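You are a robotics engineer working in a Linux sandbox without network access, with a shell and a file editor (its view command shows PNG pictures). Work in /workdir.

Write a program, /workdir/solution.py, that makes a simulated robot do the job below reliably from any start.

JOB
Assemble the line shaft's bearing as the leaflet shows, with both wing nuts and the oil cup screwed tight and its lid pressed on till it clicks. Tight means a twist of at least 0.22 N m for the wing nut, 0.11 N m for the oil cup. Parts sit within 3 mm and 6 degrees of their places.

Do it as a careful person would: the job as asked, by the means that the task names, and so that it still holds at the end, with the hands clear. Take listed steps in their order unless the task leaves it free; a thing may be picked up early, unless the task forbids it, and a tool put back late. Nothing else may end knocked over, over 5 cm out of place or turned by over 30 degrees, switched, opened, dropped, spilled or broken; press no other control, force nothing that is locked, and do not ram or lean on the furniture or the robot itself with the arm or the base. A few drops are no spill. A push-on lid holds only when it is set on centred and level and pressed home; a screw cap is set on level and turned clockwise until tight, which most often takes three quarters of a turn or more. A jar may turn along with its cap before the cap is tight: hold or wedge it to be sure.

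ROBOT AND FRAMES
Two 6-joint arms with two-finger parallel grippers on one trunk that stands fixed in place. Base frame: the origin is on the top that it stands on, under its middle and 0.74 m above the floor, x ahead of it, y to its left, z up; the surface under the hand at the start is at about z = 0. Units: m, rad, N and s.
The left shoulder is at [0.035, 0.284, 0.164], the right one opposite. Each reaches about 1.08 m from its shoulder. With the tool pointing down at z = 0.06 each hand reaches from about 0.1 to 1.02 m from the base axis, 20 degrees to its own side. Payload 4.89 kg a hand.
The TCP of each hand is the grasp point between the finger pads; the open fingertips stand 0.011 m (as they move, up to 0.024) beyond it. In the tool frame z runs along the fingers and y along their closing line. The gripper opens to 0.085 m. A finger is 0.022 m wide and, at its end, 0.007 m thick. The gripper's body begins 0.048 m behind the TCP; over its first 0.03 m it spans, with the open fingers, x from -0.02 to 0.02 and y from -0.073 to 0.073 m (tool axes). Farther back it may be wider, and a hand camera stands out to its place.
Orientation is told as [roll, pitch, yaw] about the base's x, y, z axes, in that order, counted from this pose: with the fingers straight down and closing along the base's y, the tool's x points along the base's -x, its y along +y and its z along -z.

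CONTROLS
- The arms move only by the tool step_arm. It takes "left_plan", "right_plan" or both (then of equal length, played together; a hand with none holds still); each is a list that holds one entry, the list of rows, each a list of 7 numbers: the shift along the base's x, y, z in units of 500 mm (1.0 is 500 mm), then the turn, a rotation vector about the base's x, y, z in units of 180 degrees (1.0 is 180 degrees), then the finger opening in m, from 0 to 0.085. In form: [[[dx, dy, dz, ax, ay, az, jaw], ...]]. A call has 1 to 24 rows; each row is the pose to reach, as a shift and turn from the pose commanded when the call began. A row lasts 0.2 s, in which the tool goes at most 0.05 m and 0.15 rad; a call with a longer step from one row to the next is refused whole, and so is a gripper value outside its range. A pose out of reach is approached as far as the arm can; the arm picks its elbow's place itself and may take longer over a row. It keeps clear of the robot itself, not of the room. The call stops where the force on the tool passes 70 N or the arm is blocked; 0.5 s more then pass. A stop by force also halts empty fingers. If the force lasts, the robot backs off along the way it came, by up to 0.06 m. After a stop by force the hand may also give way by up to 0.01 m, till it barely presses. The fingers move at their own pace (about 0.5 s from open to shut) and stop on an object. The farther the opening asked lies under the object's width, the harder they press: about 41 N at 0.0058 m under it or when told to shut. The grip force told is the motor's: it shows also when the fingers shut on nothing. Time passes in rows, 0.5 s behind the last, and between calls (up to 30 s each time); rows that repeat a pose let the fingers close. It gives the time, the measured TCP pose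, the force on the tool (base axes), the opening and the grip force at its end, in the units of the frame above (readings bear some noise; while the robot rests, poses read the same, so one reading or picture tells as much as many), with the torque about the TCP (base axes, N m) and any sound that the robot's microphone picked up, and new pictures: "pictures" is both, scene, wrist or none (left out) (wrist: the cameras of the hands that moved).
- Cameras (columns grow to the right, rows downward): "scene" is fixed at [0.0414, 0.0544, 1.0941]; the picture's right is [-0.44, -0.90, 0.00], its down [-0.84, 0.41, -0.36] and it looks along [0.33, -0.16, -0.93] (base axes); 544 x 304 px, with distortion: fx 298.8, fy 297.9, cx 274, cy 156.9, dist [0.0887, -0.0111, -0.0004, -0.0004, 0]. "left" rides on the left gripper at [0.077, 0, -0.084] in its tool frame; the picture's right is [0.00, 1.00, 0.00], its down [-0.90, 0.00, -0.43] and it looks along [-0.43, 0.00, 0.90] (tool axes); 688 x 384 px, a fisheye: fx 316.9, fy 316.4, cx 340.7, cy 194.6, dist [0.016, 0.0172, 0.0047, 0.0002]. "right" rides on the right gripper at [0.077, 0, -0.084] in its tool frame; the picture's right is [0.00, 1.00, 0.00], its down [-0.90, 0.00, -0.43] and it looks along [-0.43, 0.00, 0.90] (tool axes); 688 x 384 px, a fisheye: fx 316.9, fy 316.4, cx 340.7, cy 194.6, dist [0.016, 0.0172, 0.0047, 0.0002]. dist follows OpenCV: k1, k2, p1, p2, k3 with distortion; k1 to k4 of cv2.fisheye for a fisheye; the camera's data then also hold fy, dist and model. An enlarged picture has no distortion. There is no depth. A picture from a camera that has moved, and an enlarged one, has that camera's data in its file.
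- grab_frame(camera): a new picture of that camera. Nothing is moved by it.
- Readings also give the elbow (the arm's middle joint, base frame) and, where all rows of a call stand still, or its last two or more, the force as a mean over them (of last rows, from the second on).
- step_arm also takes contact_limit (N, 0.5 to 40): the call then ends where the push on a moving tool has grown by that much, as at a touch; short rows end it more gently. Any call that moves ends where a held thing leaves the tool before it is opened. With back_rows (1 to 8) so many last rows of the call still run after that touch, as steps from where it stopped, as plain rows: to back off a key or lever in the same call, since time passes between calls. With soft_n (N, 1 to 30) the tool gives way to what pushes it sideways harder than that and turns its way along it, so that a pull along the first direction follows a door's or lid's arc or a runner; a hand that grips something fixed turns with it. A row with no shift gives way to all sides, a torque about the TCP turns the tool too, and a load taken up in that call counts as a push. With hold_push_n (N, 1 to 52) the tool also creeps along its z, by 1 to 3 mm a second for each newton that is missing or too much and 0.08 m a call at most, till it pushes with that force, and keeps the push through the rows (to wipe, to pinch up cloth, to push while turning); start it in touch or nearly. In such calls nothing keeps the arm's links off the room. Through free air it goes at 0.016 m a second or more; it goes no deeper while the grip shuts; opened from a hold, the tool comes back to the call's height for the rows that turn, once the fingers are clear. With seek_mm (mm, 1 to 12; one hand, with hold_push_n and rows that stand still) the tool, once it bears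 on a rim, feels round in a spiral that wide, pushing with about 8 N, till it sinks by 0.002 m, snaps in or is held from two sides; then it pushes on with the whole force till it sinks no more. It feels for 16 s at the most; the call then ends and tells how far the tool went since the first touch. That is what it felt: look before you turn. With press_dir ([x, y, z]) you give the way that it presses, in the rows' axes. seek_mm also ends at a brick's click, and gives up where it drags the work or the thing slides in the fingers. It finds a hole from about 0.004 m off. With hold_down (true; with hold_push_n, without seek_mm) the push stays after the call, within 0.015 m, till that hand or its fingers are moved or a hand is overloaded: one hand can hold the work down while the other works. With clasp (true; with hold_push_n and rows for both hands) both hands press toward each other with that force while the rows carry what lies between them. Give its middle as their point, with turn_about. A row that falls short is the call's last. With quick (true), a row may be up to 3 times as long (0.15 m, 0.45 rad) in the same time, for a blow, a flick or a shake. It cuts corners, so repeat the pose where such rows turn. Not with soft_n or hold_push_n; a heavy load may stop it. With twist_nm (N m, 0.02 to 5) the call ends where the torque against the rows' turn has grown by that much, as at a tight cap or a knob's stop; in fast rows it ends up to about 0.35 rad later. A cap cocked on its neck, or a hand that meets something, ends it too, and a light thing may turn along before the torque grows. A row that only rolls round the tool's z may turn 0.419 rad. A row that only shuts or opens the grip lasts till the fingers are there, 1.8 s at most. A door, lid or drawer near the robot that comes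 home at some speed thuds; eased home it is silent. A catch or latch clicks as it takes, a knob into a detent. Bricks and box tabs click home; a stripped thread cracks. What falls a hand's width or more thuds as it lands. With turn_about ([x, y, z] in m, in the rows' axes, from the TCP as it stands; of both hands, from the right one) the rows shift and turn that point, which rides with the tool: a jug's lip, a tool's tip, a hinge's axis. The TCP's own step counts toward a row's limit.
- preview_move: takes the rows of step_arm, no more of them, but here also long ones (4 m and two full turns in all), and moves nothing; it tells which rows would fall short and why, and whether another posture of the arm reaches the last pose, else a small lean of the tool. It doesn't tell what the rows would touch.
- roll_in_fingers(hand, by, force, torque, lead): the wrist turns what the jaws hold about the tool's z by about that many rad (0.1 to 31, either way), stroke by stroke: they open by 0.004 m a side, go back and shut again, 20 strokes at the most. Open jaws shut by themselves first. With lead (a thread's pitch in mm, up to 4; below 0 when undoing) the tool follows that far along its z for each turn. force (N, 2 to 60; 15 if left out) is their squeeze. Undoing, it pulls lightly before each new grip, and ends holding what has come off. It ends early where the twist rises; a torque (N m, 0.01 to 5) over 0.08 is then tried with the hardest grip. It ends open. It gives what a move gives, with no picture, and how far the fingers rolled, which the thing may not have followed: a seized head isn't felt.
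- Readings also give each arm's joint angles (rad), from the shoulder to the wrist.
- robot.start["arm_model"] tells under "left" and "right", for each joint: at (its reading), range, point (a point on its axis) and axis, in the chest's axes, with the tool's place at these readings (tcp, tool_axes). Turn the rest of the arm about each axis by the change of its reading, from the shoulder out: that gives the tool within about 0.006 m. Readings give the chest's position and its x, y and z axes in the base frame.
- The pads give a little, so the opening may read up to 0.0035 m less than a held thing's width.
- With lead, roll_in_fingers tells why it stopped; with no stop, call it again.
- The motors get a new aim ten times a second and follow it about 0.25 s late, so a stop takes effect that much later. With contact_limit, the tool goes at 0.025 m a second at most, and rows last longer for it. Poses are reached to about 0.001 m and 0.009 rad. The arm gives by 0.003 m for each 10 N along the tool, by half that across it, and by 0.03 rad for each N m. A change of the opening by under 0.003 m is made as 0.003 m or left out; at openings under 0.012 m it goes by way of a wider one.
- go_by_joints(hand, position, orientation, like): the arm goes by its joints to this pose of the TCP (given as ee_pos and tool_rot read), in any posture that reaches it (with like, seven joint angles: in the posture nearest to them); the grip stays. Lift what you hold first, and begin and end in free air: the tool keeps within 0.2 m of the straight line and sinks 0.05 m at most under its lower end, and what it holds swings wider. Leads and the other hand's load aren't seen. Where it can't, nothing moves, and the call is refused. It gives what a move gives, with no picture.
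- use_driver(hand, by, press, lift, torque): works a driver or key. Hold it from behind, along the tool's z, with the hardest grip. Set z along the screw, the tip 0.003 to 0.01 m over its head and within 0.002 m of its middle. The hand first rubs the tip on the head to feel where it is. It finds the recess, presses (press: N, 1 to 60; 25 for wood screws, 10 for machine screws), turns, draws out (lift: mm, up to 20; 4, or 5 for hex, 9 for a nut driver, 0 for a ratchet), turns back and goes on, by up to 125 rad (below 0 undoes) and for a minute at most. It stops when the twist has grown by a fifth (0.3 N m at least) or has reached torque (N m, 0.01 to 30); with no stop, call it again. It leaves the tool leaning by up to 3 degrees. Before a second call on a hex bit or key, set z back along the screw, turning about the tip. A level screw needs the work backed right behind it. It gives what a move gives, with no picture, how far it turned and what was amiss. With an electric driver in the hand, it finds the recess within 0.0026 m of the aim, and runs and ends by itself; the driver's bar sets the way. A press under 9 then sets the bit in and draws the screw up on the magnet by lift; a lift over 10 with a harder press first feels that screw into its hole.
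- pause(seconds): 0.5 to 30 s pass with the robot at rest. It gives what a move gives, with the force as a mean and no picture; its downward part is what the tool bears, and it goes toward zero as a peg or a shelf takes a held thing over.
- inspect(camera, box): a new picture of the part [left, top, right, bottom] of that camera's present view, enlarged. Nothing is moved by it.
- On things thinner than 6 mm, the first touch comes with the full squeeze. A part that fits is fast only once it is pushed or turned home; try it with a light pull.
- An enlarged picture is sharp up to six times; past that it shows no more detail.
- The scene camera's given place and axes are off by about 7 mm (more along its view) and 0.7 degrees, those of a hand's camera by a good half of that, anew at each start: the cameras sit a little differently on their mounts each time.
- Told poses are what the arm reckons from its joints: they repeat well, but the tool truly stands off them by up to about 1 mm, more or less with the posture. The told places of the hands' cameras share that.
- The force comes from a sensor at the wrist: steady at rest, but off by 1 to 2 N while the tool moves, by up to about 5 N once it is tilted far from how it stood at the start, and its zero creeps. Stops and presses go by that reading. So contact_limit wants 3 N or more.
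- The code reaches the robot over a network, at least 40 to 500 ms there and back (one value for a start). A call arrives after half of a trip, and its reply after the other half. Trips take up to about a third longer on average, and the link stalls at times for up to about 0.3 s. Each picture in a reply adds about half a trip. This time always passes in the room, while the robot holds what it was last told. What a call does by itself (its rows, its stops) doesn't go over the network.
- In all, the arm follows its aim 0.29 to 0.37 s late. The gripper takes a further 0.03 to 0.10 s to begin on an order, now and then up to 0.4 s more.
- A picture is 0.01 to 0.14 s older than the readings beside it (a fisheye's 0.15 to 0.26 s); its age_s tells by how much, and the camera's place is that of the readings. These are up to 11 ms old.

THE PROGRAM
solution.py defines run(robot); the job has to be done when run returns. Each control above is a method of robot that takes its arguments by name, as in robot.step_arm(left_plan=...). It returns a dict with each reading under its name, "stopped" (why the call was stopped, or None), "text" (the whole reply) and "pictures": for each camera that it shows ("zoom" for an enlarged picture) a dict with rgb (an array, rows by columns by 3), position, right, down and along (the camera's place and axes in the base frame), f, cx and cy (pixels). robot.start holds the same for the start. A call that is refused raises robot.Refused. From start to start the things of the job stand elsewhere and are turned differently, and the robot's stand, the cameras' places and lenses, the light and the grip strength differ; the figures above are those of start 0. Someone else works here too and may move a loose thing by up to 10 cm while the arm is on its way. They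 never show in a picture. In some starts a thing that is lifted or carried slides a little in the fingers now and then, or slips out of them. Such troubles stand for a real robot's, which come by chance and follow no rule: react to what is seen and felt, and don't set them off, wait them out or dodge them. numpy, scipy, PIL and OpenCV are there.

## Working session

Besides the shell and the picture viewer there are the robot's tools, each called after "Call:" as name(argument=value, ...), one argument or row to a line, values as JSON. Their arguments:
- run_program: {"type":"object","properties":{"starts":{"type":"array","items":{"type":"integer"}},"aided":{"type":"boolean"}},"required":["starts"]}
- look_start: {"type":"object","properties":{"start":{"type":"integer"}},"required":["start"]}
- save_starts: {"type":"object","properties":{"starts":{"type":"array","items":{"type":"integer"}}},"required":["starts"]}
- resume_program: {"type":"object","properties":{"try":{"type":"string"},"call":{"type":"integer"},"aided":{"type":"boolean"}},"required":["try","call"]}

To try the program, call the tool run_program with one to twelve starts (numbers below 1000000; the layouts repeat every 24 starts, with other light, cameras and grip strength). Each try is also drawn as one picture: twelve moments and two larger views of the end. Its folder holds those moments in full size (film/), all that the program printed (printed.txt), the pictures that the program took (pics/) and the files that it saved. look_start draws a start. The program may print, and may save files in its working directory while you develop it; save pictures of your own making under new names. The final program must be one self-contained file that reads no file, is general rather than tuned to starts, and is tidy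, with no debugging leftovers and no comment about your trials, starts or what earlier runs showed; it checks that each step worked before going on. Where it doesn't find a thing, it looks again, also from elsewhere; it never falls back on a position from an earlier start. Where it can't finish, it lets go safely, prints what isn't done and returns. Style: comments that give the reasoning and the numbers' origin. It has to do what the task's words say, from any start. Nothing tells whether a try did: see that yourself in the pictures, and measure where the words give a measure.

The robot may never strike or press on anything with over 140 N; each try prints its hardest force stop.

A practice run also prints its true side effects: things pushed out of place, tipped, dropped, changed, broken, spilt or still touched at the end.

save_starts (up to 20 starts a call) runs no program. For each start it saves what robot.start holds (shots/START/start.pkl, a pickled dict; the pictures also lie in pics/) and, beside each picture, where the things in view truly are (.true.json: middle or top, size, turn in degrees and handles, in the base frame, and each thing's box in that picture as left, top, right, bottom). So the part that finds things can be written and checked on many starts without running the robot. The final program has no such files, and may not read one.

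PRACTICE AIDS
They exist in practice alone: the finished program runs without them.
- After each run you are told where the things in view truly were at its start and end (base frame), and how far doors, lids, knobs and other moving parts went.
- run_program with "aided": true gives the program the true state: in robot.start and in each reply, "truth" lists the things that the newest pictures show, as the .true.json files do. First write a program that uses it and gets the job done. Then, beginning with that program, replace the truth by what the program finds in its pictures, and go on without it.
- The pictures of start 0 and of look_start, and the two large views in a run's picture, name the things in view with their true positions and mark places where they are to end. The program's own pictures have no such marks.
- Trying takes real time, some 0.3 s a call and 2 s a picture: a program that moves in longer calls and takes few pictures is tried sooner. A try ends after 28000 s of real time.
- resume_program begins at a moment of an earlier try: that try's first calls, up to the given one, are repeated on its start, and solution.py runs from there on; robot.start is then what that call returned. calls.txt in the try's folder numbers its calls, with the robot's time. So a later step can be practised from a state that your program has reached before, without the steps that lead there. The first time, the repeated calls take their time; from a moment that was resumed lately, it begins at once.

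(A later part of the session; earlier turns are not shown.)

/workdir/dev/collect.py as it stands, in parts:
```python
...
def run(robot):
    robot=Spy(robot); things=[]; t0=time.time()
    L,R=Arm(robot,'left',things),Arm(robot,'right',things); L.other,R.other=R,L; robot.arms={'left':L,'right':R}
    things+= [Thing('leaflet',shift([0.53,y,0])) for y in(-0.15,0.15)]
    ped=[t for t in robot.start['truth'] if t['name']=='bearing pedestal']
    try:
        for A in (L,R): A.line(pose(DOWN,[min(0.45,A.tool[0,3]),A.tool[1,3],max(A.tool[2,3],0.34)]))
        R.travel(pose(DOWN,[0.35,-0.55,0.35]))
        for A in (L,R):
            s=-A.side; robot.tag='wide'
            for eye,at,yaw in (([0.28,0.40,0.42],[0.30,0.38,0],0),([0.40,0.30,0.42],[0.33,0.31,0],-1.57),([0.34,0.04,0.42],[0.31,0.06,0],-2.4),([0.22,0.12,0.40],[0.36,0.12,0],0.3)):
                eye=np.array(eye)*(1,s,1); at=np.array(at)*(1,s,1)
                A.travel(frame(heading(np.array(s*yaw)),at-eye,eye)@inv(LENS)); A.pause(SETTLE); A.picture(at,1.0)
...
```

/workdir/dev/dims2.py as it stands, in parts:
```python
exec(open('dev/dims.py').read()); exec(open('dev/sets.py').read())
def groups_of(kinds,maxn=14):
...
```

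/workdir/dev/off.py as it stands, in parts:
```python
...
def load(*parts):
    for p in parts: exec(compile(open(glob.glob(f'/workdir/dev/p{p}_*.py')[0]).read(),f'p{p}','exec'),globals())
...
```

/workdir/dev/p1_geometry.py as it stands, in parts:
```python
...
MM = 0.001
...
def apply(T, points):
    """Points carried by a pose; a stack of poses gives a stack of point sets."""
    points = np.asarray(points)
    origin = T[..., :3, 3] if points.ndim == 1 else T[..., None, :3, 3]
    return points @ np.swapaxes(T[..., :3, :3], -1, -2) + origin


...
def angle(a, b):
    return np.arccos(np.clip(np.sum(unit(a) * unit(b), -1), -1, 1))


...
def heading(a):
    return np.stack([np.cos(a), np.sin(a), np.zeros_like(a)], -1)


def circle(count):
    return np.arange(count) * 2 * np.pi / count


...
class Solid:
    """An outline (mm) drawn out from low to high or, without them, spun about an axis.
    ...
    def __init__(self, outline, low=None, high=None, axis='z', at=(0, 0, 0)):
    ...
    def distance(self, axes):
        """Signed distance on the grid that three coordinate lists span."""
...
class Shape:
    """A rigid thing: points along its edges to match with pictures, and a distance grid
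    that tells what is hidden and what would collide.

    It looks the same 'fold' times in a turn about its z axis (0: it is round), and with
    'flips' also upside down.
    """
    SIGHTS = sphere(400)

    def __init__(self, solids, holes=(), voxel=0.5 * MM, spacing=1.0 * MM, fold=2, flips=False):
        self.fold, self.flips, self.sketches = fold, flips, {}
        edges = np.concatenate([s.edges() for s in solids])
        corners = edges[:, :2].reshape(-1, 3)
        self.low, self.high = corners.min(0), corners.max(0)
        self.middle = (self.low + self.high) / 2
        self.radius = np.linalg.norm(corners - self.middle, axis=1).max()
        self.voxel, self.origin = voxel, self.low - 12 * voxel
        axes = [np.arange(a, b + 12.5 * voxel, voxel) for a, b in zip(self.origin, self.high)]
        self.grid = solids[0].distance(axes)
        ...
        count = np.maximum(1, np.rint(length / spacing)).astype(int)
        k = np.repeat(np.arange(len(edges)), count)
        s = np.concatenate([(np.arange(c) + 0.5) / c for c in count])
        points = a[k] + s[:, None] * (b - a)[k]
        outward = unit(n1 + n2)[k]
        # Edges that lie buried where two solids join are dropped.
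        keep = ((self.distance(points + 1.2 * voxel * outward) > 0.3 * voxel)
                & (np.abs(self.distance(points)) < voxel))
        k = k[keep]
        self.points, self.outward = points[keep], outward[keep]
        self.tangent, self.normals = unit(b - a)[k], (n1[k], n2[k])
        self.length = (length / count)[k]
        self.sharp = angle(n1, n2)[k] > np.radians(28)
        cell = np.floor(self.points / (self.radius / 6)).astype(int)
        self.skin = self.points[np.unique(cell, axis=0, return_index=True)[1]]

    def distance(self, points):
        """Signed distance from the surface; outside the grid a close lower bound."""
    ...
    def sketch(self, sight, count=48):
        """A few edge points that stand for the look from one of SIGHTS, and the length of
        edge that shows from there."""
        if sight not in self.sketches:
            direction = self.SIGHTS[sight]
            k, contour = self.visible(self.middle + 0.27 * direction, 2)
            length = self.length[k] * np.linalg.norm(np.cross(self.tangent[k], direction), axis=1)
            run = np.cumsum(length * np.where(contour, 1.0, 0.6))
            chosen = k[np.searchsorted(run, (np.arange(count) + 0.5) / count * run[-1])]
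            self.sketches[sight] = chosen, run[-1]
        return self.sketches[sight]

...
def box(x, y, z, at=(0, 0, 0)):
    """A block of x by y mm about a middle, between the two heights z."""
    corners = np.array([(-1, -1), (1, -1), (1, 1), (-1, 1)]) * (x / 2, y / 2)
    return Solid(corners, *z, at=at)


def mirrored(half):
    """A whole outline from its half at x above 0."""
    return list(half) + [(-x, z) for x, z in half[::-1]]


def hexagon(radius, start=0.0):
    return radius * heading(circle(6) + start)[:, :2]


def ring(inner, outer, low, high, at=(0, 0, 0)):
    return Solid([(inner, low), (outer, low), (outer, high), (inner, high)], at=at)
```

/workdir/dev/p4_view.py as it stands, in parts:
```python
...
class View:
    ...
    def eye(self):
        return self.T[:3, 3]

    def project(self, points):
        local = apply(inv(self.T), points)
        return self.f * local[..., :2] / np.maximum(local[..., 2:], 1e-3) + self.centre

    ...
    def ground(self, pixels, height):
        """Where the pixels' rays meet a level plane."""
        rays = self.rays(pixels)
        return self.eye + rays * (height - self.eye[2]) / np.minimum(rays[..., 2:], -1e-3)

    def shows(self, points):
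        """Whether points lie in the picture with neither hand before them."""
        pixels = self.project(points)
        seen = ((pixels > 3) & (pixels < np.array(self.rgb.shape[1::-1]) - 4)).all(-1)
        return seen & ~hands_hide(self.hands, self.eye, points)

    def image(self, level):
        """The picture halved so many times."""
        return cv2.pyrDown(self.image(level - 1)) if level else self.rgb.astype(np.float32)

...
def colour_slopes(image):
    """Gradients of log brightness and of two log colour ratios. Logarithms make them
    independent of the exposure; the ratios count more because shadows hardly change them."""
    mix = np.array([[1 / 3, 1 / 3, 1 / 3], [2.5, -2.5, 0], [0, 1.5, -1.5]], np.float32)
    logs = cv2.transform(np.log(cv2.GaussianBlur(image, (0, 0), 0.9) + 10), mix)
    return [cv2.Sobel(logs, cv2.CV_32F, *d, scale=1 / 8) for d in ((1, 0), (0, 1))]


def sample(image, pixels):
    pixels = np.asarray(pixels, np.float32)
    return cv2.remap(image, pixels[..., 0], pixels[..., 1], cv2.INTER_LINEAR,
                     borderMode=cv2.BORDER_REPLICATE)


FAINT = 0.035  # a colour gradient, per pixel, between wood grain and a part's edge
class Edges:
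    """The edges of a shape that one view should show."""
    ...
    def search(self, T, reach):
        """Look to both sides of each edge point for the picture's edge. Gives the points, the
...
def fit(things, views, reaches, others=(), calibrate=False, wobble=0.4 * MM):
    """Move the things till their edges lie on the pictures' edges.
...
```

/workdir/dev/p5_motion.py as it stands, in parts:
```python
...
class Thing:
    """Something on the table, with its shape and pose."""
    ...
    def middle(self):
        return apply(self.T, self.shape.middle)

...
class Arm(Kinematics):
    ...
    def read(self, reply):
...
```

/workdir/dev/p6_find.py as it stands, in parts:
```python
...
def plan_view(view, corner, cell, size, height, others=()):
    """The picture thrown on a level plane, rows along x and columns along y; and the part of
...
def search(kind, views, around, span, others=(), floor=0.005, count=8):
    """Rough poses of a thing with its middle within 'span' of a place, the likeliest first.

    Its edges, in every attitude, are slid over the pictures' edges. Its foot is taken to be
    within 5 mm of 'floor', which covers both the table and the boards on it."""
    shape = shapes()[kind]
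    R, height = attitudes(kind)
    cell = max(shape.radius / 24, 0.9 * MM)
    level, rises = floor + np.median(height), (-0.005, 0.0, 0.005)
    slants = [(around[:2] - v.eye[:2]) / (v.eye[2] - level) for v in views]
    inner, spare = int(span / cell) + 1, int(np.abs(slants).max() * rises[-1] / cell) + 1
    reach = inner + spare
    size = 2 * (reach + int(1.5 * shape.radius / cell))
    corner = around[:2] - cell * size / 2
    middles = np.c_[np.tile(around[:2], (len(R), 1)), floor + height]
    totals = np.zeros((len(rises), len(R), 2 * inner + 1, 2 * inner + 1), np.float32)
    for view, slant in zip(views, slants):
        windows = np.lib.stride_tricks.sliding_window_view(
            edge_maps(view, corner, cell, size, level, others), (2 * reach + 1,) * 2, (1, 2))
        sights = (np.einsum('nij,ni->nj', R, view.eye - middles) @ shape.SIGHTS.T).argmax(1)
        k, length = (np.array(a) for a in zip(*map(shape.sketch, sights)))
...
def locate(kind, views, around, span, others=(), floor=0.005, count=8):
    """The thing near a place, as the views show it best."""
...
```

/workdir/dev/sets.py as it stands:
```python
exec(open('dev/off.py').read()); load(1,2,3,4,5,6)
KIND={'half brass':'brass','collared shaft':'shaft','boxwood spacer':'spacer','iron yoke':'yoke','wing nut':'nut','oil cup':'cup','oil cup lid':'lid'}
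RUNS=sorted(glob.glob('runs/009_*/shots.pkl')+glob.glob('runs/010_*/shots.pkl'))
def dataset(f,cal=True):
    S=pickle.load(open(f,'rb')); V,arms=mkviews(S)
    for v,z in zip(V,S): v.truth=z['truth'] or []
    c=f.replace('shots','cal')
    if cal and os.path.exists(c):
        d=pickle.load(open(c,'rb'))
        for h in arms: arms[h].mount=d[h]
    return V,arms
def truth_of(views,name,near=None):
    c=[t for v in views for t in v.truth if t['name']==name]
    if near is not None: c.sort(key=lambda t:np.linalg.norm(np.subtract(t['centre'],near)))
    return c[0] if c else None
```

View /workdir/tmp/v.png

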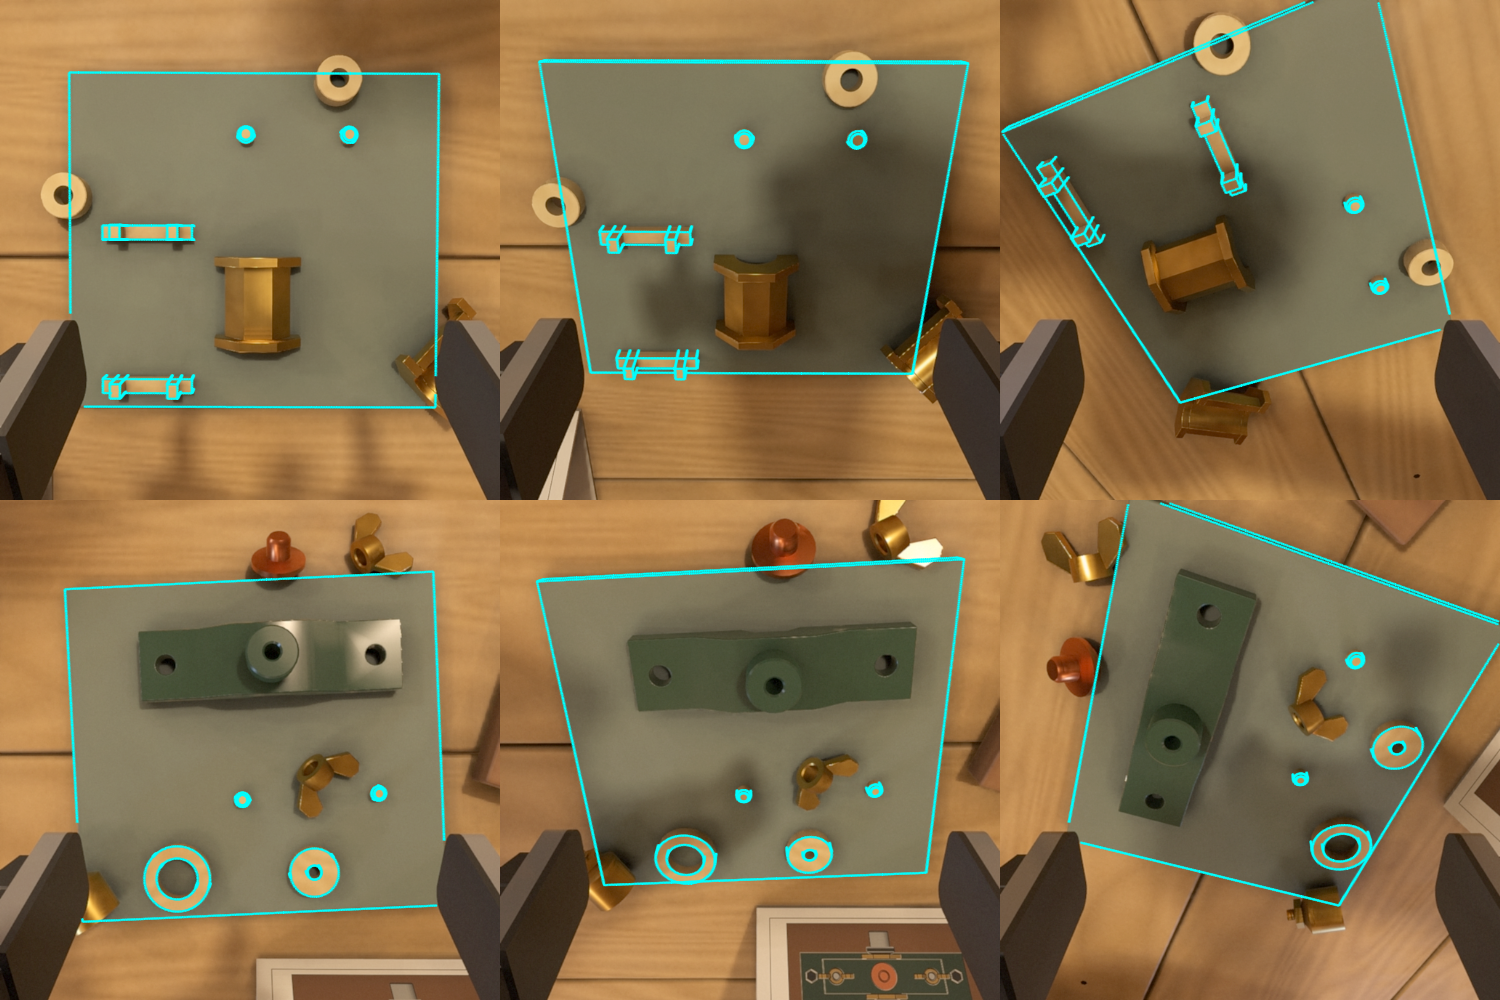

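View /workdir/tmp/w.png

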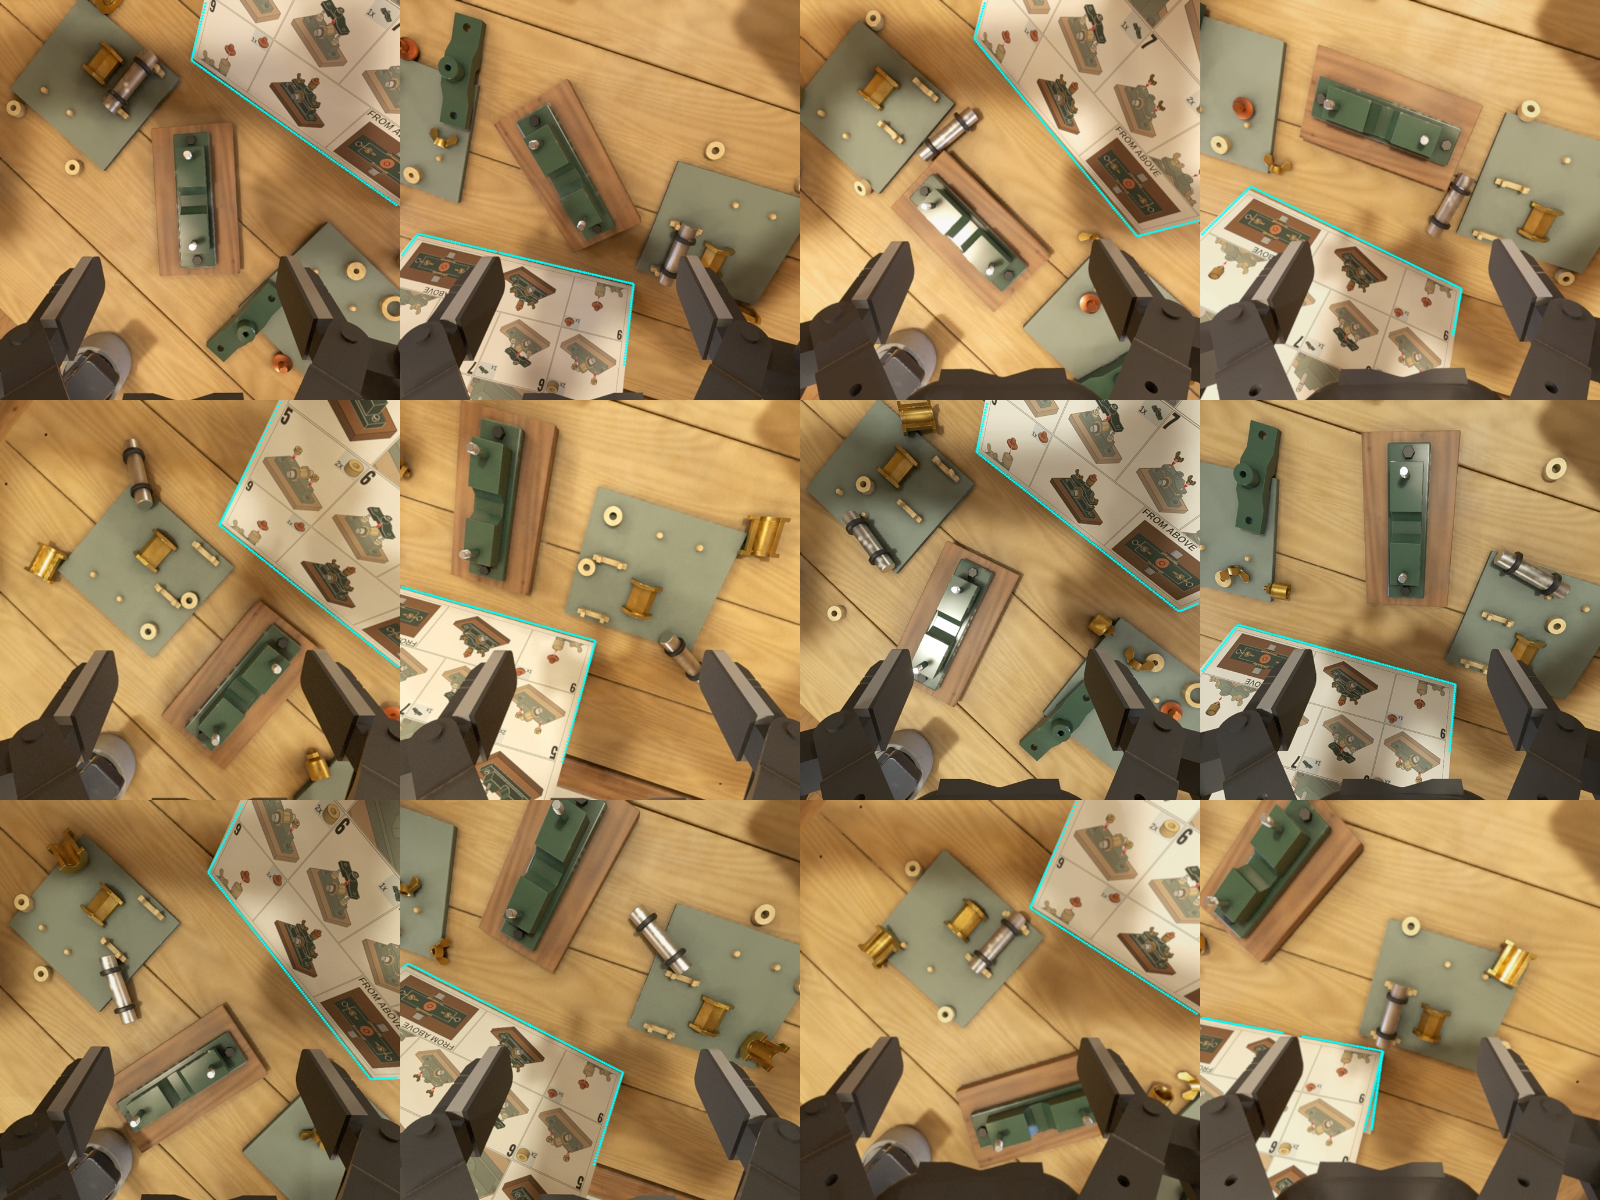

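```bash
cd /workdir && cat > dev/p2_models.py <<'E'


def half_octagon(across):
    """The outline of a half brass: half an octagon, less the 25.6 mm bore."""
    a, b = across / 2, across / 2 * np.tan(np.pi / 8)
    bore = 12.8 * heading(np.linspace(0, -np.pi, 17))[:, :2]
    return [(-a, 0), (-a, -b), (-b, -a), (b, -a), (a, -b), (a, 0)] + bore.tolist()


@functools.cache
def shapes():
    """The kit, in mm, as measured from the hand cameras' pictures. Each part's z axis points
    up when it is mounted, except the shaft's, which runs along it."""
    stud = [(0, 60), (5, 60), (5, 98.6), (4, 100), (0, 100)]
    block = mirrored([(8, 46), (19.3, 57.3), (19.3, 65.2), (76, 65.2), (76, 30)])
    shaft = [(12.5, 29), (17.8, 29), (17.8, 34.8), (12.5, 34.8), (12.5, 54), (11.5, 55), (0, 55)]
    spacer = [(5.55, 0), (12.4, 0), (13.05, 0.6), (13.05, 11.4), (12.4, 12), (5.55, 12)]
    yoke = mirrored([(8.5, 7), (16, 0), (74.8, 0), (74.8, 11.8), (40, 11.8), (22, 20.7)])
    hub = [(5.3, 0.9), (6.15, 0), (10, 0), (8.85, 11), (5.3, 11)]
    wing = [(8.6, 2), (21.9, 12.1), (21.8, 21), (18, 24.8), (12.2, 23.9), (7, 11)]
    cup = [(0, 0), (3.6, 0), (3.6, 7), (8, 7), (8, 11.7), (14.9, 15.9), (14.9, 38), (12.65, 38),
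           (12.65, 18), (0, 18)]
    lid = [(0, 0), (11.5, 0), (12.45, 1), (12.45, 6), (16, 6), (16, 9), (7, 11), (7, 20),
           (5.5, 23), (0, 23)]
    peg = [(0, 9), (4.4, 9), (4.4, 17), (3.2, 18.5), (0, 18.5)]
    board = box(199.5, 219.5, (0, 10))
    cradles = [box(8, width, (9, top), (x, -62 + y, 0)) for x in (-5, 85)
               for width, top, y in ((52, 19, 0), (6, 29.5, -16), (6, 29.5, 16))]
    fine, coarse = dict(voxel=0.35 * MM, spacing=0.7 * MM), dict(voxel=MM, spacing=1.5 * MM)
    return {
        'pedestal': Shape(
            [box(240, 130, (0, 22)), box(208, 55, (22, 35)), Solid(block, -20, 20, 'y')]
            + [Solid(stud, at=(x, 0, 0)) for x in (-60, 60)]
            + [Solid(hexagon(8.7), 31, 38.5, at=(x, 0, 0)) for x in (-91.5, 91.5)], **coarse),
        'leaflet': Shape([Solid([(-97, 0), (97, 0), (97, 265), (75, 265)], -210, 210, 'y')],
                         voxel=4 * MM, spacing=4 * MM, fold=1, only=lambda p: p[:, 0] < p[:, 2] - 0.094),
        'left board': Shape([board, *cradles] + [Solid(peg, at=(-62, y, 0)) for y in (-5, 55)],
                            fold=1, **coarse),
        'right board': Shape([board, ring(4.1, 14.1, 9, 20, (74, 30, 0)), ring(12, 19.1, 9, 20, (74, -50, 0))]
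                             + [Solid(peg, at=(30, y, 0)) for y in (-10, 70)], fold=1, **coarse),
        'brass': Shape([Solid(half_octagon(38), -20.9, 20.9, 'y'),
                        Solid(half_octagon(49.7), 20.8, 25.9, 'y'),
                        Solid(half_octagon(49.7), -25.9, -20.8, 'y')]),
        'shaft': Shape([Solid(shaft + [(r, -z) for r, z in shaft[::-1]])], fold=0, flips=True),
        'spacer': Shape([Solid(spacer)], fold=0, flips=True, **fine),
        'yoke': Shape([Solid(yoke, -19.7, 19.7, 'y'), ring(4.1, 14, 15, 38.3)],
                      [ring(0, 5.75, 0, 11.8, (x, 0, 0)) for x in (-60, 60)]),
        'nut': Shape([Solid(hub), Solid(wing, -2.1, 2.1, 'y'),
                      Solid([(-x, z) for x, z in wing], -2.1, 2.1, 'y')], **fine),
        'cup': Shape([Solid(cup), Solid(hexagon(10), 6, 11)], fold=6, **fine),
        'lid': Shape([Solid(lid)], fold=0, **fine),
    }
E
python - <<'E'
s=open('/workdir/dev/p1_geometry.py').read()
s=s.replace('''    'flips' also upside down.
''','''    'flips' also upside down. 'only' picks the edge points that are to be matched.
''')
s=s.replace('''    def __init__(self, solids, holes=(), voxel=0.5 * MM, spacing=1.0 * MM, fold=2, flips=False):
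''','''    def __init__(self, solids, holes=(), voxel=0.5 * MM, spacing=MM, fold=2, flips=False, only=None):
''')
s=s.replace('''        k = k[keep]
''','''        keep &= only(points) if only else True
        k = k[keep]
''')
open('/workdir/dev/p1_geometry.py','w').write(s)
E
cat > tmp/a.py <<'E'
exec(open('dev/sets.py').read())
t0=time.time(); shapes(); print(time.time()-t0, [(k,len(s.points),len(s.skin)) for k,s in shapes().items()])
ims=[]
for f in RUNS:
    V,arms=dataset(f); W=[v for v in V if v.tag=='wide']; d=pickle.load(open(f.replace('shots','cal'),'rb')); ped=Thing('pedestal',d['ped']); out=[]
    for kind,name,vs,c,span in (('pedestal','bearing pedestal',W[2:4],(0.28,0),0.2),('leaflet','bearing leaflet',W[:4],(0.56,0),0.22),('left board','left bearing board',W[:4],(0.3,0.28),0.2),('right board','right bearing board',W[4:],(0.3,-0.28),0.2)):
        t0=time.time(); Ts=search(kind,vs,np.array(c),span,floor=0.0,count=4); ts=[]
        for T in Ts:
            T[2,3]=0; t=Thing(kind,T,(1e-3,1e-3,0.2,0.03,0.03,1e-3)); fit([t],vs,np.array([14,12,10,8,6,4,3,3,3])*MM); ts.append(t)
        tr=truth_of(vs,name); e=[np.linalg.norm((t.middle-tr['centre'])[:2])*1000 for t in ts]
        out.append(f'{kind[:4]} '+' '.join(f'{x:.0f}:{t.match:.2f}' for x,t in zip(e,ts))+f' ({time.time()-t0:.1f}s)')
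    print(f[9:-10],' | '.join(out))
E
python tmp/a.py
```

```text
1.8896560668945312 [('pedestal', 4066, 84), ('leaflet', 523, 48), ('left board', 2192, 48), ('right board', 2864, 47), ('brass', 1936, 198), ('shaft', 5520, 152), ('spacer', 1920, 368), ('yoke', 3734, 76), ('nut', 1812, 152), ('cup', 4090, 332), ('lid', 2640, 372)]
start108 pede 2:0.74 293:0.18 223:0.09 272:0.23 (0.5s) | leaf 3:0.77 127:0.22 256:0.25 168:0.18 (0.7s) | left 1:0.69 1:0.54 13:0.37 88:0.26 (0.9s) | righ 0:0.83 0:0.58 237:0.53 14:0.33 (1.1s)
start109 pede 1:0.76 261:0.15 93:0.16 103:0.26 (0.5s) | leaf 6:0.77 190:0.21 115:0.22 22:0.25 (0.6s) | left 1:0.73 1:0.56 14:0.35 223:0.25 (0.7s) | righ 2:0.82 2:0.60 13:0.36 150:0.25 (1.0s)
start101 pede 2:0.72 28:0.27 232:0.18 100:0.23 (0.4s) | leaf 22:0.63 223:0.11 138:0.42 160:0.15 (0.5s) | left 1:0.74 1:0.54 13:0.35 13:0.33 (0.7s) | righ 0:0.80 0:0.55 218:0.29 142:0.22 (0.8s)
start103 pede 2:0.79 274:0.25 356:0.15 267:0.11 (0.4s) | leaf 1:0.80 196:0.16 225:0.19 62:0.20 (0.5s) | left 1:0.71 1:0.50 225:0.20 14:0.32 (0.7s) | righ 1:0.82 1:0.57 242:0.47 7:0.16 (0.8s)
start106 pede 0:0.75 285:0.21 9:0.18 287:0.21 (0.5s) | leaf 7:0.64 257:0.10 292:0.14 8:0.33 (0.6s) | left 1:0.70 1:0.49 14:0.34 14:0.31 (0.9s) | righ 1:0.79 1:0.54 13:0.35 13:0.35 (1.0s)
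start107 pede 1:0.73 10:0.19 33:0.13 116:0.25 (0.4s) | leaf 142:0.43 18:0.35 244:0.06 183:0.10 (0.5s) | left 1:0.64 1:0.50 13:0.34 241:0.40 (0.6s) | righ 1:0.84 1:0.58 13:0.39 14:0.37 (0.9s)
start110 pede 2:0.76 210:0.11 253:0.14 276:0.16 (0.4s) | leaf 25:0.67 294:0.08 211:0.26 286:0.09 (0.6s) | left 1:0.76 1:0.54 13:0.31 229:0.20 (0.8s) | righ 1:0.81 1:0.56 239:0.50 14:0.35 (0.9s)
start113 pede 1:0.77 222:0.20 254:0.24 204:0.23 (0.5s) | leaf 2:0.75 141:0.34 132:0.13 120:0.12 (0.5s) | left 2:0.71 2:0.52 130:0.27 15:0.34 (0.7s) | righ 2:0.80 2:0.56 220:0.45 235:0.38 (0.7s)
start117 pede 1:0.74 20:0.19 182:0.19 17:0.19 (0.3s) | leaf 188:0.14 53:0.61 303:0.23 327:0.11 (0.5s) | left 1:0.74 1:0.54 13:0.33 13:0.30 (0.5s) | righ 1:0.80 1:0.55 13:0.35 81:0.30 (0.6s)
start118 pede 2:0.70 15:0.18 270:0.15 107:0.18 (0.5s) | leaf 19:0.73 79:0.18 152:0.19 161:0.11 (0.7s) | left 2:0.67 2:0.48 241:0.35 242:0.40 (0.7s) | righ 1:0.82 2:0.55 97:0.19 231:0.17 (1.0s)
start97 pede 2:0.75 12:0.23 289:0.17 261:0.18 (0.5s) | leaf 6:0.70 69:0.13 278:0.21 192:0.30 (0.6s) | left 2:0.63 2:0.47 19:0.25 16:0.29 (0.8s) | righ 1:0.81 1:0.57 240:0.51 13:0.30 (1.0s)
start99 pede 1:0.76 12:0.20 119:0.16 243:0.13 (0.5s) | leaf 19:0.65 203:0.11 201:0.14 245:0.15 (0.6s) | left 1:0.71 1:0.51 15:0.33 15:0.32 (0.7s) | righ 1:0.78 1:0.56 216:0.22 223:0.24 (0.6s)
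```

```bash
cd /workdir && python - <<'E'
s=open('/workdir/dev/p6_find.py').read()
s=s.replace("    level, rises = floor + np.median(height), (-0.005, 0.0, 0.005)\n","    level = floor + np.median(height + R[:, 2] @ (shape.points.mean(0) - shape.middle))\n    rises = (-0.005, 0.0, 0.005)\n")
s=s.replace("    size = 2 * (reach + int(1.5 * shape.radius / cell))","    size = 2 * (reach + int(1.5 * shape.radius / cell))")
open('/workdir/dev/p6_find.py','w').write(s)
s=open('/workdir/dev/p2_models.py').read()
s=s.replace("only=lambda p: p[:, 0] < p[:, 2] - 0.094)","\n                         only=lambda p: (p[:, 0] < 0.66 * p[:, 2] - 0.095) & (p[:, 2] < 0.1))").replace("fold=1, \n","fold=1,\n")
open('/workdir/dev/p2_models.py','w').write(s)
E
cat > tmp/a.py <<'E'
exec(open('dev/sets.py').read())
ims=[]
for f in RUNS:
    V,arms=dataset(f); W=[v for v in V if v.tag=='wide']; d=pickle.load(open(f.replace('shots','cal'),'rb')); ped=Thing('pedestal',d['ped']); out=[]
    for kind,name,vs,c,span in (('leaflet','bearing leaflet',W[:4],(0.56,0),0.24),('leaflet','bearing leaflet',W,(0.56,0),0.24)):
        t0=time.time(); Ts=search(kind,vs,np.array(c),span,floor=0.0,count=6); ts=[]
        for T in Ts:
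            T[2,3]=0; t=Thing(kind,T,(1e-3,1e-3,0.2,0.03,0.03,1e-3)); fit([t],vs,np.array([20,16,14,12,10,8,6,4,3,3,3])*MM); ts.append(t)
        tr=truth_of(vs,name); e=[np.linalg.norm((t.middle-tr['centre'])[:2])*1000 for t in ts]
        out.append(f'{kind[:4]} '+' '.join(f'{x:.0f}:{t.match:.2f}' for x,t in zip(e,ts))+f' ({time.time()-t0:.1f}s)')
    print(f[9:-10],' | '.join(out))
E
python tmp/a.py
```

```text
Traceback (most recent call last):
  File "/workdir/tmp/a.py", line 6, in <module>
    t0=time.time(); Ts=search(kind,vs,np.array(c),span,floor=0.0,count=6); ts=[]
                       ~~~~~~^^^^^^^^^^^^^^^^^^^^^^^^^^^^^^^^^^^^^^^^^^^^
  File "p6", line 86, in search
  File "p1", line 258, in sketch
IndexError: index -1 is out of bounds for axis 0 with size 0
```

```bash
cd /workdir && python - <<'E'
s=open('/workdir/dev/p1_geometry.py').read()
s=s.replace('''            run = np.cumsum(length * np.where(contour, 1.0, 0.6))
            chosen = k[np.searchsorted(run, (np.arange(count) + 0.5) / count * run[-1])]
''','''            run = np.cumsum(np.r_[0, length * np.where(contour, 1.0, 0.6)])
            chosen = np.r_[0, k][np.searchsorted(run, (np.arange(count) + 0.5) / count * run[-1])]
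''')
open('/workdir/dev/p1_geometry.py','w').write(s)
E
python tmp/a.py
```

```text
start108 leaf 1:0.84 272:0.34 299:0.45 79:0.28 159:0.18 238:0.35 (0.8s) | leaf 2:0.87 257:0.33 129:0.40 338:0.37 312:0.38 213:0.20 (1.2s)
start109 leaf 5:0.83 151:0.57 167:0.22 245:0.37 165:0.41 77:0.28 (0.8s) | leaf 3:0.80 48:0.21 75:0.25 244:0.39 193:0.25 296:0.39 (1.3s)
start101 leaf 2:0.88 294:0.39 150:0.44 310:0.17 59:0.19 56:0.29 (0.7s) | leaf 1:0.83 147:0.41 180:0.33 233:0.42 79:0.22 158:0.43 (1.3s)
start103 leaf 1:0.84 255:0.35 245:0.35 107:0.23 88:0.18 183:0.13 (0.8s) | leaf 2:0.86 257:0.21 245:0.37 321:0.36 249:0.38 101:0.32 (1.3s)
start106 leaf 4:0.88 127:0.26 31:0.31 117:0.23 179:0.16 97:0.24 (0.7s) | leaf 3:0.83 36:0.25 150:0.21 147:0.23 223:0.40 83:0.24 (1.2s)
start107 leaf 2:0.88 300:0.33 307:0.31 199:0.17 267:0.38 51:0.22 (0.6s) | leaf 2:0.84 142:0.46 269:0.42 275:0.28 270:0.38 29:0.25 (1.1s)
start110 leaf 1:0.90 236:0.26 207:0.20 254:0.33 275:0.54 319:0.23 (0.8s) | leaf 3:0.81 219:0.27 206:0.19 254:0.32 352:0.25 87:0.23 (1.2s)
start113 leaf 2:0.86 177:0.51 219:0.19 147:0.34 133:0.39 202:0.13 (0.6s) | leaf 5:0.81 178:0.38 162:0.42 123:0.26 247:0.40 219:0.16 (1.1s)
start117 leaf 3:0.90 226:0.39 294:0.24 279:0.40 426:0.22 310:0.47 (0.6s) | leaf 3:0.84 213:0.41 149:0.23 203:0.38 165:0.22 279:0.39 (1.1s)
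start118 leaf 5:0.91 251:0.50 94:0.29 294:0.40 214:0.21 237:0.38 (0.5s) | leaf 5:0.84 96:0.27 239:0.20 287:0.27 256:0.34 176:0.31 (1.2s)
start97 leaf 4:0.82 244:0.20 153:0.22 272:0.27 212:0.29 210:0.44 (0.8s) | leaf 3:0.79 174:0.32 266:0.30 346:0.35 43:0.30 244:0.22 (1.4s)
start99 leaf 1:0.84 197:0.19 295:0.50 259:0.28 131:0.14 261:0.18 (0.8s) | leaf 2:0.83 268:0.32 32:0.31 250:0.27 323:0.41 336:0.33 (1.2s)
```

```bash
cd /workdir && cat > tmp/a.py <<'E'
exec(open('dev/sets.py').read())
import collections
C=collections.defaultdict(list)
def logs(rgb): l=np.log(rgb+6.); return np.stack([l[...,0]-l[...,1],l[...,1]-l[...,2],l.mean(-1)],-1)
for f in RUNS:
    V,arms=dataset(f); W=[v for v in V if v.tag=='wide']; d=pickle.load(open(f.replace('shots','cal'),'rb')); ped=Thing('pedestal',d['ped']); parts=[]
    for kind,idx,T,bad,m,tr in d['parts']:
        vs=[V[i] for i in idx]; t=locate(kind,vs,np.array(tr['centre'])+0.004,0.012,[ped],count=5); e=(t.middle-tr['centre'])*1000; tilt=np.degrees(angle(t.T[:3,2],Z))
        if kind=='spacer': tilt=min(tilt,180-tilt)
        bad=np.linalg.norm(e)>2.5 or (kind!='shaft' and abs(tilt-tr['tilt'])>4)
        if bad: print('   BAD',f[9:-10],kind,np.round(e,1),round(tilt),tr['tilt'],round(t.match,2),len(vs))
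        parts.append((kind,idx,t.T,bad,t.match,tr)); C[kind+' match'].append([t.match,t.match,t.match])
        for v in W:
            if v.shows(t.middle[None])[0] and np.linalg.norm(v.eye-t.middle)<0.5:
                g=t.shape.middle+(np.random.rand(3000,3)-.5)*(t.shape.high-t.shape.low); g=apply(t.T,g[t.shape.distance(g)<-0.001])
                C[kind].append(np.median(logs(sample(v.image(0),v.project(g)[None]))[0],0))
    d['parts']=parts; pickle.dump(d,open(f.replace('shots','cal'),'wb'))
    for h,v in (('l',W[0]),('r',W[4])):
        s=1 if h=='l' else -1
        g=np.c_[np.random.rand(500,2)*(0.1,0.2*s)+(0.15,0.48*s),np.zeros(500)]; g=g[v.shows(g)]; C['table'].append(np.median(logs(sample(v.image(0),v.project(g)[None]))[0],0))
        tr=truth_of(W,('left' if h=='l' else 'right')+' bearing board'); g=np.c_[(np.random.rand(500,2)-.5)*0.18+tr['centre'][:2],np.zeros(500)+0.01]; g=g[v.shows(g)];  C['board'].append(np.median(logs(sample(v.image(0),v.project(g)[None]))[0],0))
for k,c in sorted(C.items()):
    c=np.array(c); print(k,len(c),*[np.percentile(c[:,i],[0,5,50,95,100]).round(2) for i in range(3)])
E
time python tmp/a.py
```

```text
   BAD start101 spacer [-0.3 -2.   1.5] 0 0 0.85 2
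   BAD start110 yoke [ 1.6 -0.4 -1.9] 0 0 0.78 2
   BAD start118 brass [ 1.9  2.3 -0.4] 7 12 0.54 2
   BAD start97 spacer [0.7 2.  1.4] 37 37 0.88 2
board 24 [-0.05 -0.05  0.03  0.07  0.11] [0.22 0.23 0.3  0.36 0.36] [4.43 4.54 4.66 4.9  4.93]
brass 37 [0.16 0.18 0.46 0.64 0.66] [0.36 0.65 1.17 1.45 1.54] [3.4  3.54 4.19 5.11 5.16]
brass match 12 [0.54 0.63 0.73 0.8  0.83] [0.54 0.63 0.73 0.8  0.83] [0.54 0.63 0.73 0.8  0.83]
cup 41 [0.27 0.33 0.46 0.6  0.66] [0.35 0.91 1.16 1.43 1.53] [3.47 3.54 4.06 4.55 4.72]
cup match 12 [0.74 0.76 0.79 0.84 0.85] [0.74 0.76 0.79 0.84 0.85] [0.74 0.76 0.79 0.84 0.85]
lid 48 [0.45 0.55 0.86 1.   1.1 ] [0.46 0.7  0.84 0.97 1.06] [3.37 3.65 4.04 4.87 4.97]
lid match 12 [0.79 0.81 0.87 0.89 0.9 ] [0.79 0.81 0.87 0.89 0.9 ] [0.79 0.81 0.87 0.89 0.9 ]
nut 86 [0.1  0.28 0.45 0.58 0.63] [0.61 0.83 1.13 1.36 1.53] [3.37 3.62 4.14 4.92 5.27]
nut match 24 [0.74 0.76 0.79 0.81 0.82] [0.74 0.76 0.79 0.81 0.82] [0.74 0.76 0.79 0.81 0.82]
shaft 51 [0.06 0.08 0.18 0.32 0.34] [0.16 0.16 0.27 0.41 0.49] [4.05 4.07 4.48 4.94 5.01]
shaft match 12 [0.62 0.62 0.67 0.72 0.72] [0.62 0.62 0.67 0.72 0.72] [0.62 0.62 0.67 0.72 0.72]
spacer 78 [0.1  0.11 0.2  0.32 0.39] [0.39 0.43 0.52 0.64 0.7 ] [4.22 4.59 5.13 5.3  5.34]
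spacer match 24 [0.72 0.77 0.82 0.85 0.88] [0.72 0.77 0.82 0.85 0.88] [0.72 0.77 0.82 0.85 0.88]
table 24 [0.31 0.31 0.41 0.5  0.52] [0.63 0.63 0.73 0.81 0.81] [4.08 4.09 4.48 4.76 4.99]
yoke 48 [-0.3  -0.28 -0.17 -0.04  0.09] [0.29 0.34 0.4  0.48 0.51] [3.68 3.79 3.98 4.32 4.34]
yoke match 12 [0.67 0.71 0.78 0.8  0.81] [0.67 0.71 0.78 0.8  0.81] [0.67 0.71 0.78 0.8  0.81]
real	1m8.787s
user	1m17.156s
sys	0m3.888s
```

```bash
cd /workdir && cat >> dev/p6_find.py <<'E'


# Typical colours, as log(red / green) and log(green / blue).
HUES = {'gold': (0.45, 1.15), 'copper': (0.85, 0.85), 'steel': (0.17, 0.22), 'boxwood': (0.2, 0.53),
        'green': (-0.17, 0.4), 'table': (0.41, 0.73), 'board': (0.03, 0.31)}
MADE_OF = {'brass': 'gold', 'shaft': 'steel', 'spacer': 'boxwood', 'yoke': 'green', 'nut': 'gold',
           'cup': 'gold', 'lid': 'copper'}


def hue(rgb):
    return -np.diff(np.log(rgb + 6.0), axis=-1)


def clues(views, known, height=0.016):
    """Places where the views show edges of many directions that no known thing explains, the
    plainest first; each with how much of each colour lies there."""
    corner, cell, size = np.array([0.0, -0.66]), 1.5 * MM, (470, 880)
    tall = [t for t in known if t.kind == 'leaflet']
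    total, weight = np.zeros(size + (1 + len(HUES),), np.float32), np.zeros(size, np.float32)
    for view in views:
        image, seen = plan_view(view, corner, cell, size, height, tall)
        seen = cv2.erode(seen.astype(np.float32), np.ones((7, 7)))
        explained = np.zeros(size, np.uint8)
        for thing in known:
            pixels = view.project(apply(thing.T, Edges(view, thing.shape, thing.T, most=9999).points))
            for i, j in np.rint((view.ground(pixels, height)[:, :2] - corner) / cell).astype(int).tolist():
                cv2.circle(explained, (j, i), 3, 1, -1)
        gx, gy = colour_slopes(image)
        xx, xy, yy = ((a * b).sum(-1) for a, b in ((gx, gx), (gx, gy), (gy, gy)))
        scale = seen * (1 - explained) / (xx + yy + (2 * FAINT) ** 2)
        edgy = (xx + yy) * scale
        xx, xy, yy = (cv2.GaussianBlur(m * scale, (0, 0), 6) for m in (xx, xy, yy))
        cornered = (xx + yy) / 2 - np.hypot((xx - yy) / 2, xy)
        nearest = np.square(hue(image)[..., None, :] - np.float32(list(HUES.values()))).sum(-1).argmin(-1)
        colours = cv2.GaussianBlur(np.eye(len(HUES), dtype=np.float32)[nearest] * edgy[..., None], (0, 0), 9)
        trust = cv2.GaussianBlur(seen, (0, 0), 6) ** 2
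        total += np.dstack([cornered, colours]) * trust[..., None]
        weight += trust
    total /= weight[..., None] + 0.3
    peaks = np.argwhere((total[..., 0] == ndimage.maximum_filter(total[..., 0], 17)) & (total[..., 0] > 0.012))
    peaks = sorted(map(tuple, peaks), key=lambda p: -total[p][0])
    return [(np.r_[corner + cell * np.array(p), height], dict(zip(HUES, total[p][1:])), total[p][0]) for p in peaks]
E
cat > tmp/a.py <<'E'
exec(open('dev/sets.py').read())
ims=[]
for f in RUNS:
    V,arms=dataset(f); W=[v for v in V if v.tag=='wide']; c=f.replace('shots','cal'); d=pickle.load(open(c,'rb')); ped=Thing('pedestal',d['ped']); known=[ped]
    if 'big' not in d:
        d['big']={}
        for kind,vs,p,span in (('leaflet',W,(0.56,0),0.24),('left board',W[:4],(0.3,0.28),0.2),('right board',W[4:],(0.3,-0.28),0.2)):
            T=search(kind,vs,np.array(p),span,floor=0.0,count=1)[0]; T[2,3]=0; t=Thing(kind,T,(1e-3,1e-3,0.2,0.03,0.03,1e-4)); fit([t],vs,np.array([20,16,14,12,10,8,6,4,3,3,3])*MM); d['big'][kind]=t.T
        pickle.dump(d,open(c,'wb'))
    known+=[Thing(k,T) for k,T in d['big'].items()]
    t0=time.time(); C=clues(W,known); tr={(t['name'],tuple(t['centre'])) for v in W for t in v.truth if t['name'] in KIND}
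    print(f[9:-10],round(time.time()-t0,1),len(C),len(tr))
    used=set(); out=[]
    for n,p in sorted(tr):
        dd=[np.linalg.norm(c[0][:2]-p[:2]) for c in C]; k=int(np.argmin(dd)); used|={i for i,x in enumerate(dd) if x<shapes()[KIND[n]].radius+0.005}; h=C[k][1]
        out.append(f"{KIND[n]} d{dd[k]*1000:.0f} s{C[k][2]*1000:.0f} c{h[MADE_OF[KIND[n]]]/sum(h.values()):.2f}")
    print('  ','; '.join(out)); print('   false',[(np.round(c[0][:2],2).tolist(),round(c[2]*1000)) for i,c in enumerate(C) if i not in used][:10])
E
time python tmp/a.py
```

```text
start108 3.8 209 10
   spacer d1 s274 c0.34; spacer d2 s261 c0.36; shaft d27 s242 c0.43; brass d20 s251 c0.52; brass d22 s221 c0.63; yoke d12 s205 c0.58; cup d8 s278 c0.42; lid d3 s249 c0.52; nut d3 s275 c0.38; nut d2 s293 c0.33
   false [([0.09, -0.37], 221), ([0.15, -0.54], 202), ([0.39, -0.55], 197), ([0.54, -0.54], 186), ([0.08, 0.36], 183), ([0.34, -0.54], 180), ([0.18, -0.53], 176), ([0.54, 0.25], 159), ([0.45, -0.55], 157), ([0.09, 0.48], 153)]
start109 3.5 189 10
   spacer d8 s182 c0.39; spacer d4 s255 c0.29; shaft d25 s97 c0.33; brass d21 s264 c0.79; brass d22 s250 c0.44; yoke d11 s234 c0.62; cup d9 s289 c0.50; lid d5 s316 c0.44; nut d4 s225 c0.43; nut d2 s221 c0.40
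   false [([0.09, 0.49], 234), ([0.09, -0.37], 219), ([0.42, -0.59], 212), ([0.09, -0.5], 203), ([0.09, 0.01], 202), ([0.1, -0.54], 200), ([0.09, 0.66], 197), ([0.29, -0.54], 194), ([0.41, -0.55], 194), ([0.09, 0.36], 193)]
start101 3.5 193 10
   spacer d0 s305 c0.46; spacer d4 s255 c0.51; shaft d36 s221 c0.23; brass d25 s306 c0.51; brass d22 s270 c0.51; yoke d11 s249 c0.88; cup d9 s288 c0.55; lid d9 s160 c0.40; nut d4 s248 c0.38; nut d1 s241 c0.38
   false [([0.1, -0.37], 222), ([0.09, 0.49], 187), ([0.09, -0.34], 186), ([0.09, 0.02], 185), ([0.49, 0.51], 175), ([0.09, -0.49], 170), ([0.29, 0.51], 167), ([0.09, 0.36], 160), ([0.09, 0.35], 158), ([0.48, -0.3], 136)]
start103 3.8 195 10
   spacer d4 s254 c0.51; spacer d0 s311 c0.41; shaft d33 s163 c0.41; brass d19 s253 c0.41; brass d25 s274 c0.50; yoke d11 s149 c0.71; cup d18 s223 c0.51; lid d7 s317 c0.48; nut d2 s264 c0.32; nut d5 s220 c0.36
   false [([0.09, -0.37], 199), ([0.39, -0.55], 189), ([0.34, -0.54], 183), ([0.14, -0.54], 179), ([0.18, -0.53], 177), ([0.15, 0.66], 176), ([0.34, 0.66], 163), ([0.54, -0.54], 160), ([0.09, 0.37], 153), ([0.09, 0.48], 153)]
start106 3.5 193 10
   spacer d3 s285 c0.34; spacer d3 s146 c0.48; shaft d34 s246 c0.59; brass d23 s243 c0.46; brass d20 s272 c0.64; yoke d9 s152 c0.74; cup d12 s280 c0.57; lid d7 s290 c0.47; nut d3 s273 c0.35; nut d5 s113 c0.27
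   false [([0.42, -0.6], 216), ([0.09, 0.49], 212), ([0.28, 0.66], 209), ([0.1, -0.38], 207), ([0.29, -0.59], 204), ([0.1, -0.59], 195), ([0.09, 0.36], 185), ([0.09, -0.49], 183), ([0.09, -0.35], 174), ([0.29, 0.6], 164)]
start107 3.5 207 11
   spacer d8 s112 c0.50; spacer d1 s266 c0.46; shaft d25 s245 c0.44; brass d24 s48 c0.04; brass d24 s295 c0.40; brass d21 s264 c0.48; yoke d7 s221 c0.78; cup d12 s259 c0.40; lid d5 s273 c0.44; nut d10 s230 c0.53; nut d2 s278 c0.41
   false [([0.09, -0.37], 245), ([0.09, 0.37], 192), ([0.14, 0.51], 153), ([0.09, -0.47], 148), ([0.33, 0.66], 148), ([0.05, -0.37], 142), ([0.0, -0.37], 142), ([0.54, -0.3], 141), ([0.09, 0.48], 138), ([0.38, 0.56], 130)]
start110 3.6 203 10
   spacer d9 s206 c0.54; spacer d1 s257 c0.68; shaft d29 s317 c0.52; brass d21 s261 c0.27; brass d22 s255 c0.47; yoke d11 s241 c0.71; cup d5 s283 c0.48; lid d4 s324 c0.42; nut d2 s240 c0.39; nut d1 s259 c0.47
   false [([0.1, -0.37], 234), ([0.15, -0.58], 186), ([0.34, -0.58], 181), ([0.53, -0.28], 175), ([0.08, 0.36], 155), ([0.15, 0.61], 154), ([0.45, -0.59], 149), ([0.34, 0.6], 147), ([0.1, -0.47], 145), ([0.54, 0.6], 139)]
start113 2.9 202 10
   spacer d9 s155 c0.56; spacer d2 s264 c0.43; shaft d34 s299 c0.59; brass d22 s306 c0.49; brass d17 s245 c0.45; yoke d12 s261 c0.66; cup d8 s289 c0.37; lid d5 s286 c0.55; nut d3 s257 c0.29; nut d9 s211 c0.32
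   false [([0.15, -0.54], 222), ([0.09, -0.37], 219), ([0.39, -0.55], 207), ([0.14, 0.65], 204), ([0.34, -0.54], 200), ([0.18, -0.54], 197), ([0.54, 0.26], 181), ([0.34, 0.65], 179), ([0.08, 0.36], 165), ([0.45, -0.55], 163)]
start117 2.7 231 10
   spacer d3 s256 c0.43; spacer d8 s143 c0.42; shaft d29 s286 c0.41; brass d21 s270 c0.50; brass d24 s245 c0.56; yoke d11 s222 c0.43; cup d16 s184 c0.51; lid d5 s342 c0.49; nut d0 s274 c0.29; nut d7 s146 c0.32
   false [([0.09, -0.37], 249), ([0.14, -0.63], 234), ([0.06, -0.36], 177), ([0.06, -0.38], 175), ([0.09, 0.36], 172), ([0.34, -0.63], 163), ([0.01, 0.63], 161), ([0.09, -0.47], 159), ([0.01, -0.37], 151), ([0.1, -0.65], 147)]
start118 4.1 202 10
   spacer d8 s111 c0.53; spacer d2 s313 c0.56; shaft d33 s140 c0.37; brass d21 s278 c0.46; brass d23 s225 c0.49; yoke d9 s268 c0.76; cup d10 s275 c0.51; lid d6 s324 c0.47; nut d5 s304 c0.28; nut d5 s298 c0.41
   false [([0.09, -0.37], 235), ([0.09, 0.36], 214), ([0.14, 0.51], 191), ([0.09, 0.48], 167), ([0.34, 0.51], 142), ([0.54, 0.51], 140), ([0.02, 0.63], 140), ([0.38, 0.56], 139), ([0.1, -0.48], 134), ([0.55, -0.24], 127)]
start97 4.1 213 10
   spacer d6 s269 c0.60; spacer d9 s190 c0.33; shaft d29 s240 c0.47; brass d26 s227 c0.52; brass d22 s284 c0.47; yoke d10 s226 c0.56; cup d5 s316 c0.58; lid d4 s258 c0.42; nut d6 s258 c0.49; nut d4 s236 c0.50
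   false [([0.09, -0.37], 211), ([0.08, 0.37], 197), ([0.39, -0.55], 189), ([0.34, -0.54], 184), ([0.09, 0.48], 172), ([0.54, -0.54], 167), ([0.18, -0.53], 165), ([0.14, -0.54], 164), ([0.45, -0.55], 146), ([0.01, -0.02], 142)]
start99 4.2 211 10
   spacer d1 s278 c0.30; spacer d1 s300 c0.62; shaft d31 s309 c0.38; brass d30 s182 c0.31; brass d19 s267 c0.50; yoke d7 s242 c0.66; cup d19 s255 c0.40; lid d5 s265 c0.58; nut d5 s298 c0.31; nut d7 s213 c0.42
   false [([0.09, -0.37], 219), ([0.15, -0.54], 202), ([0.18, -0.54], 199), ([0.39, -0.55], 198), ([0.34, -0.54], 191), ([0.34, 0.66], 187), ([0.08, 0.36], 183), ([0.14, 0.66], 181), ([0.54, -0.54], 172), ([0.45, -0.61], 167)]
real	1m4.165s
user	1m1.880s
sys	0m2.693s
```

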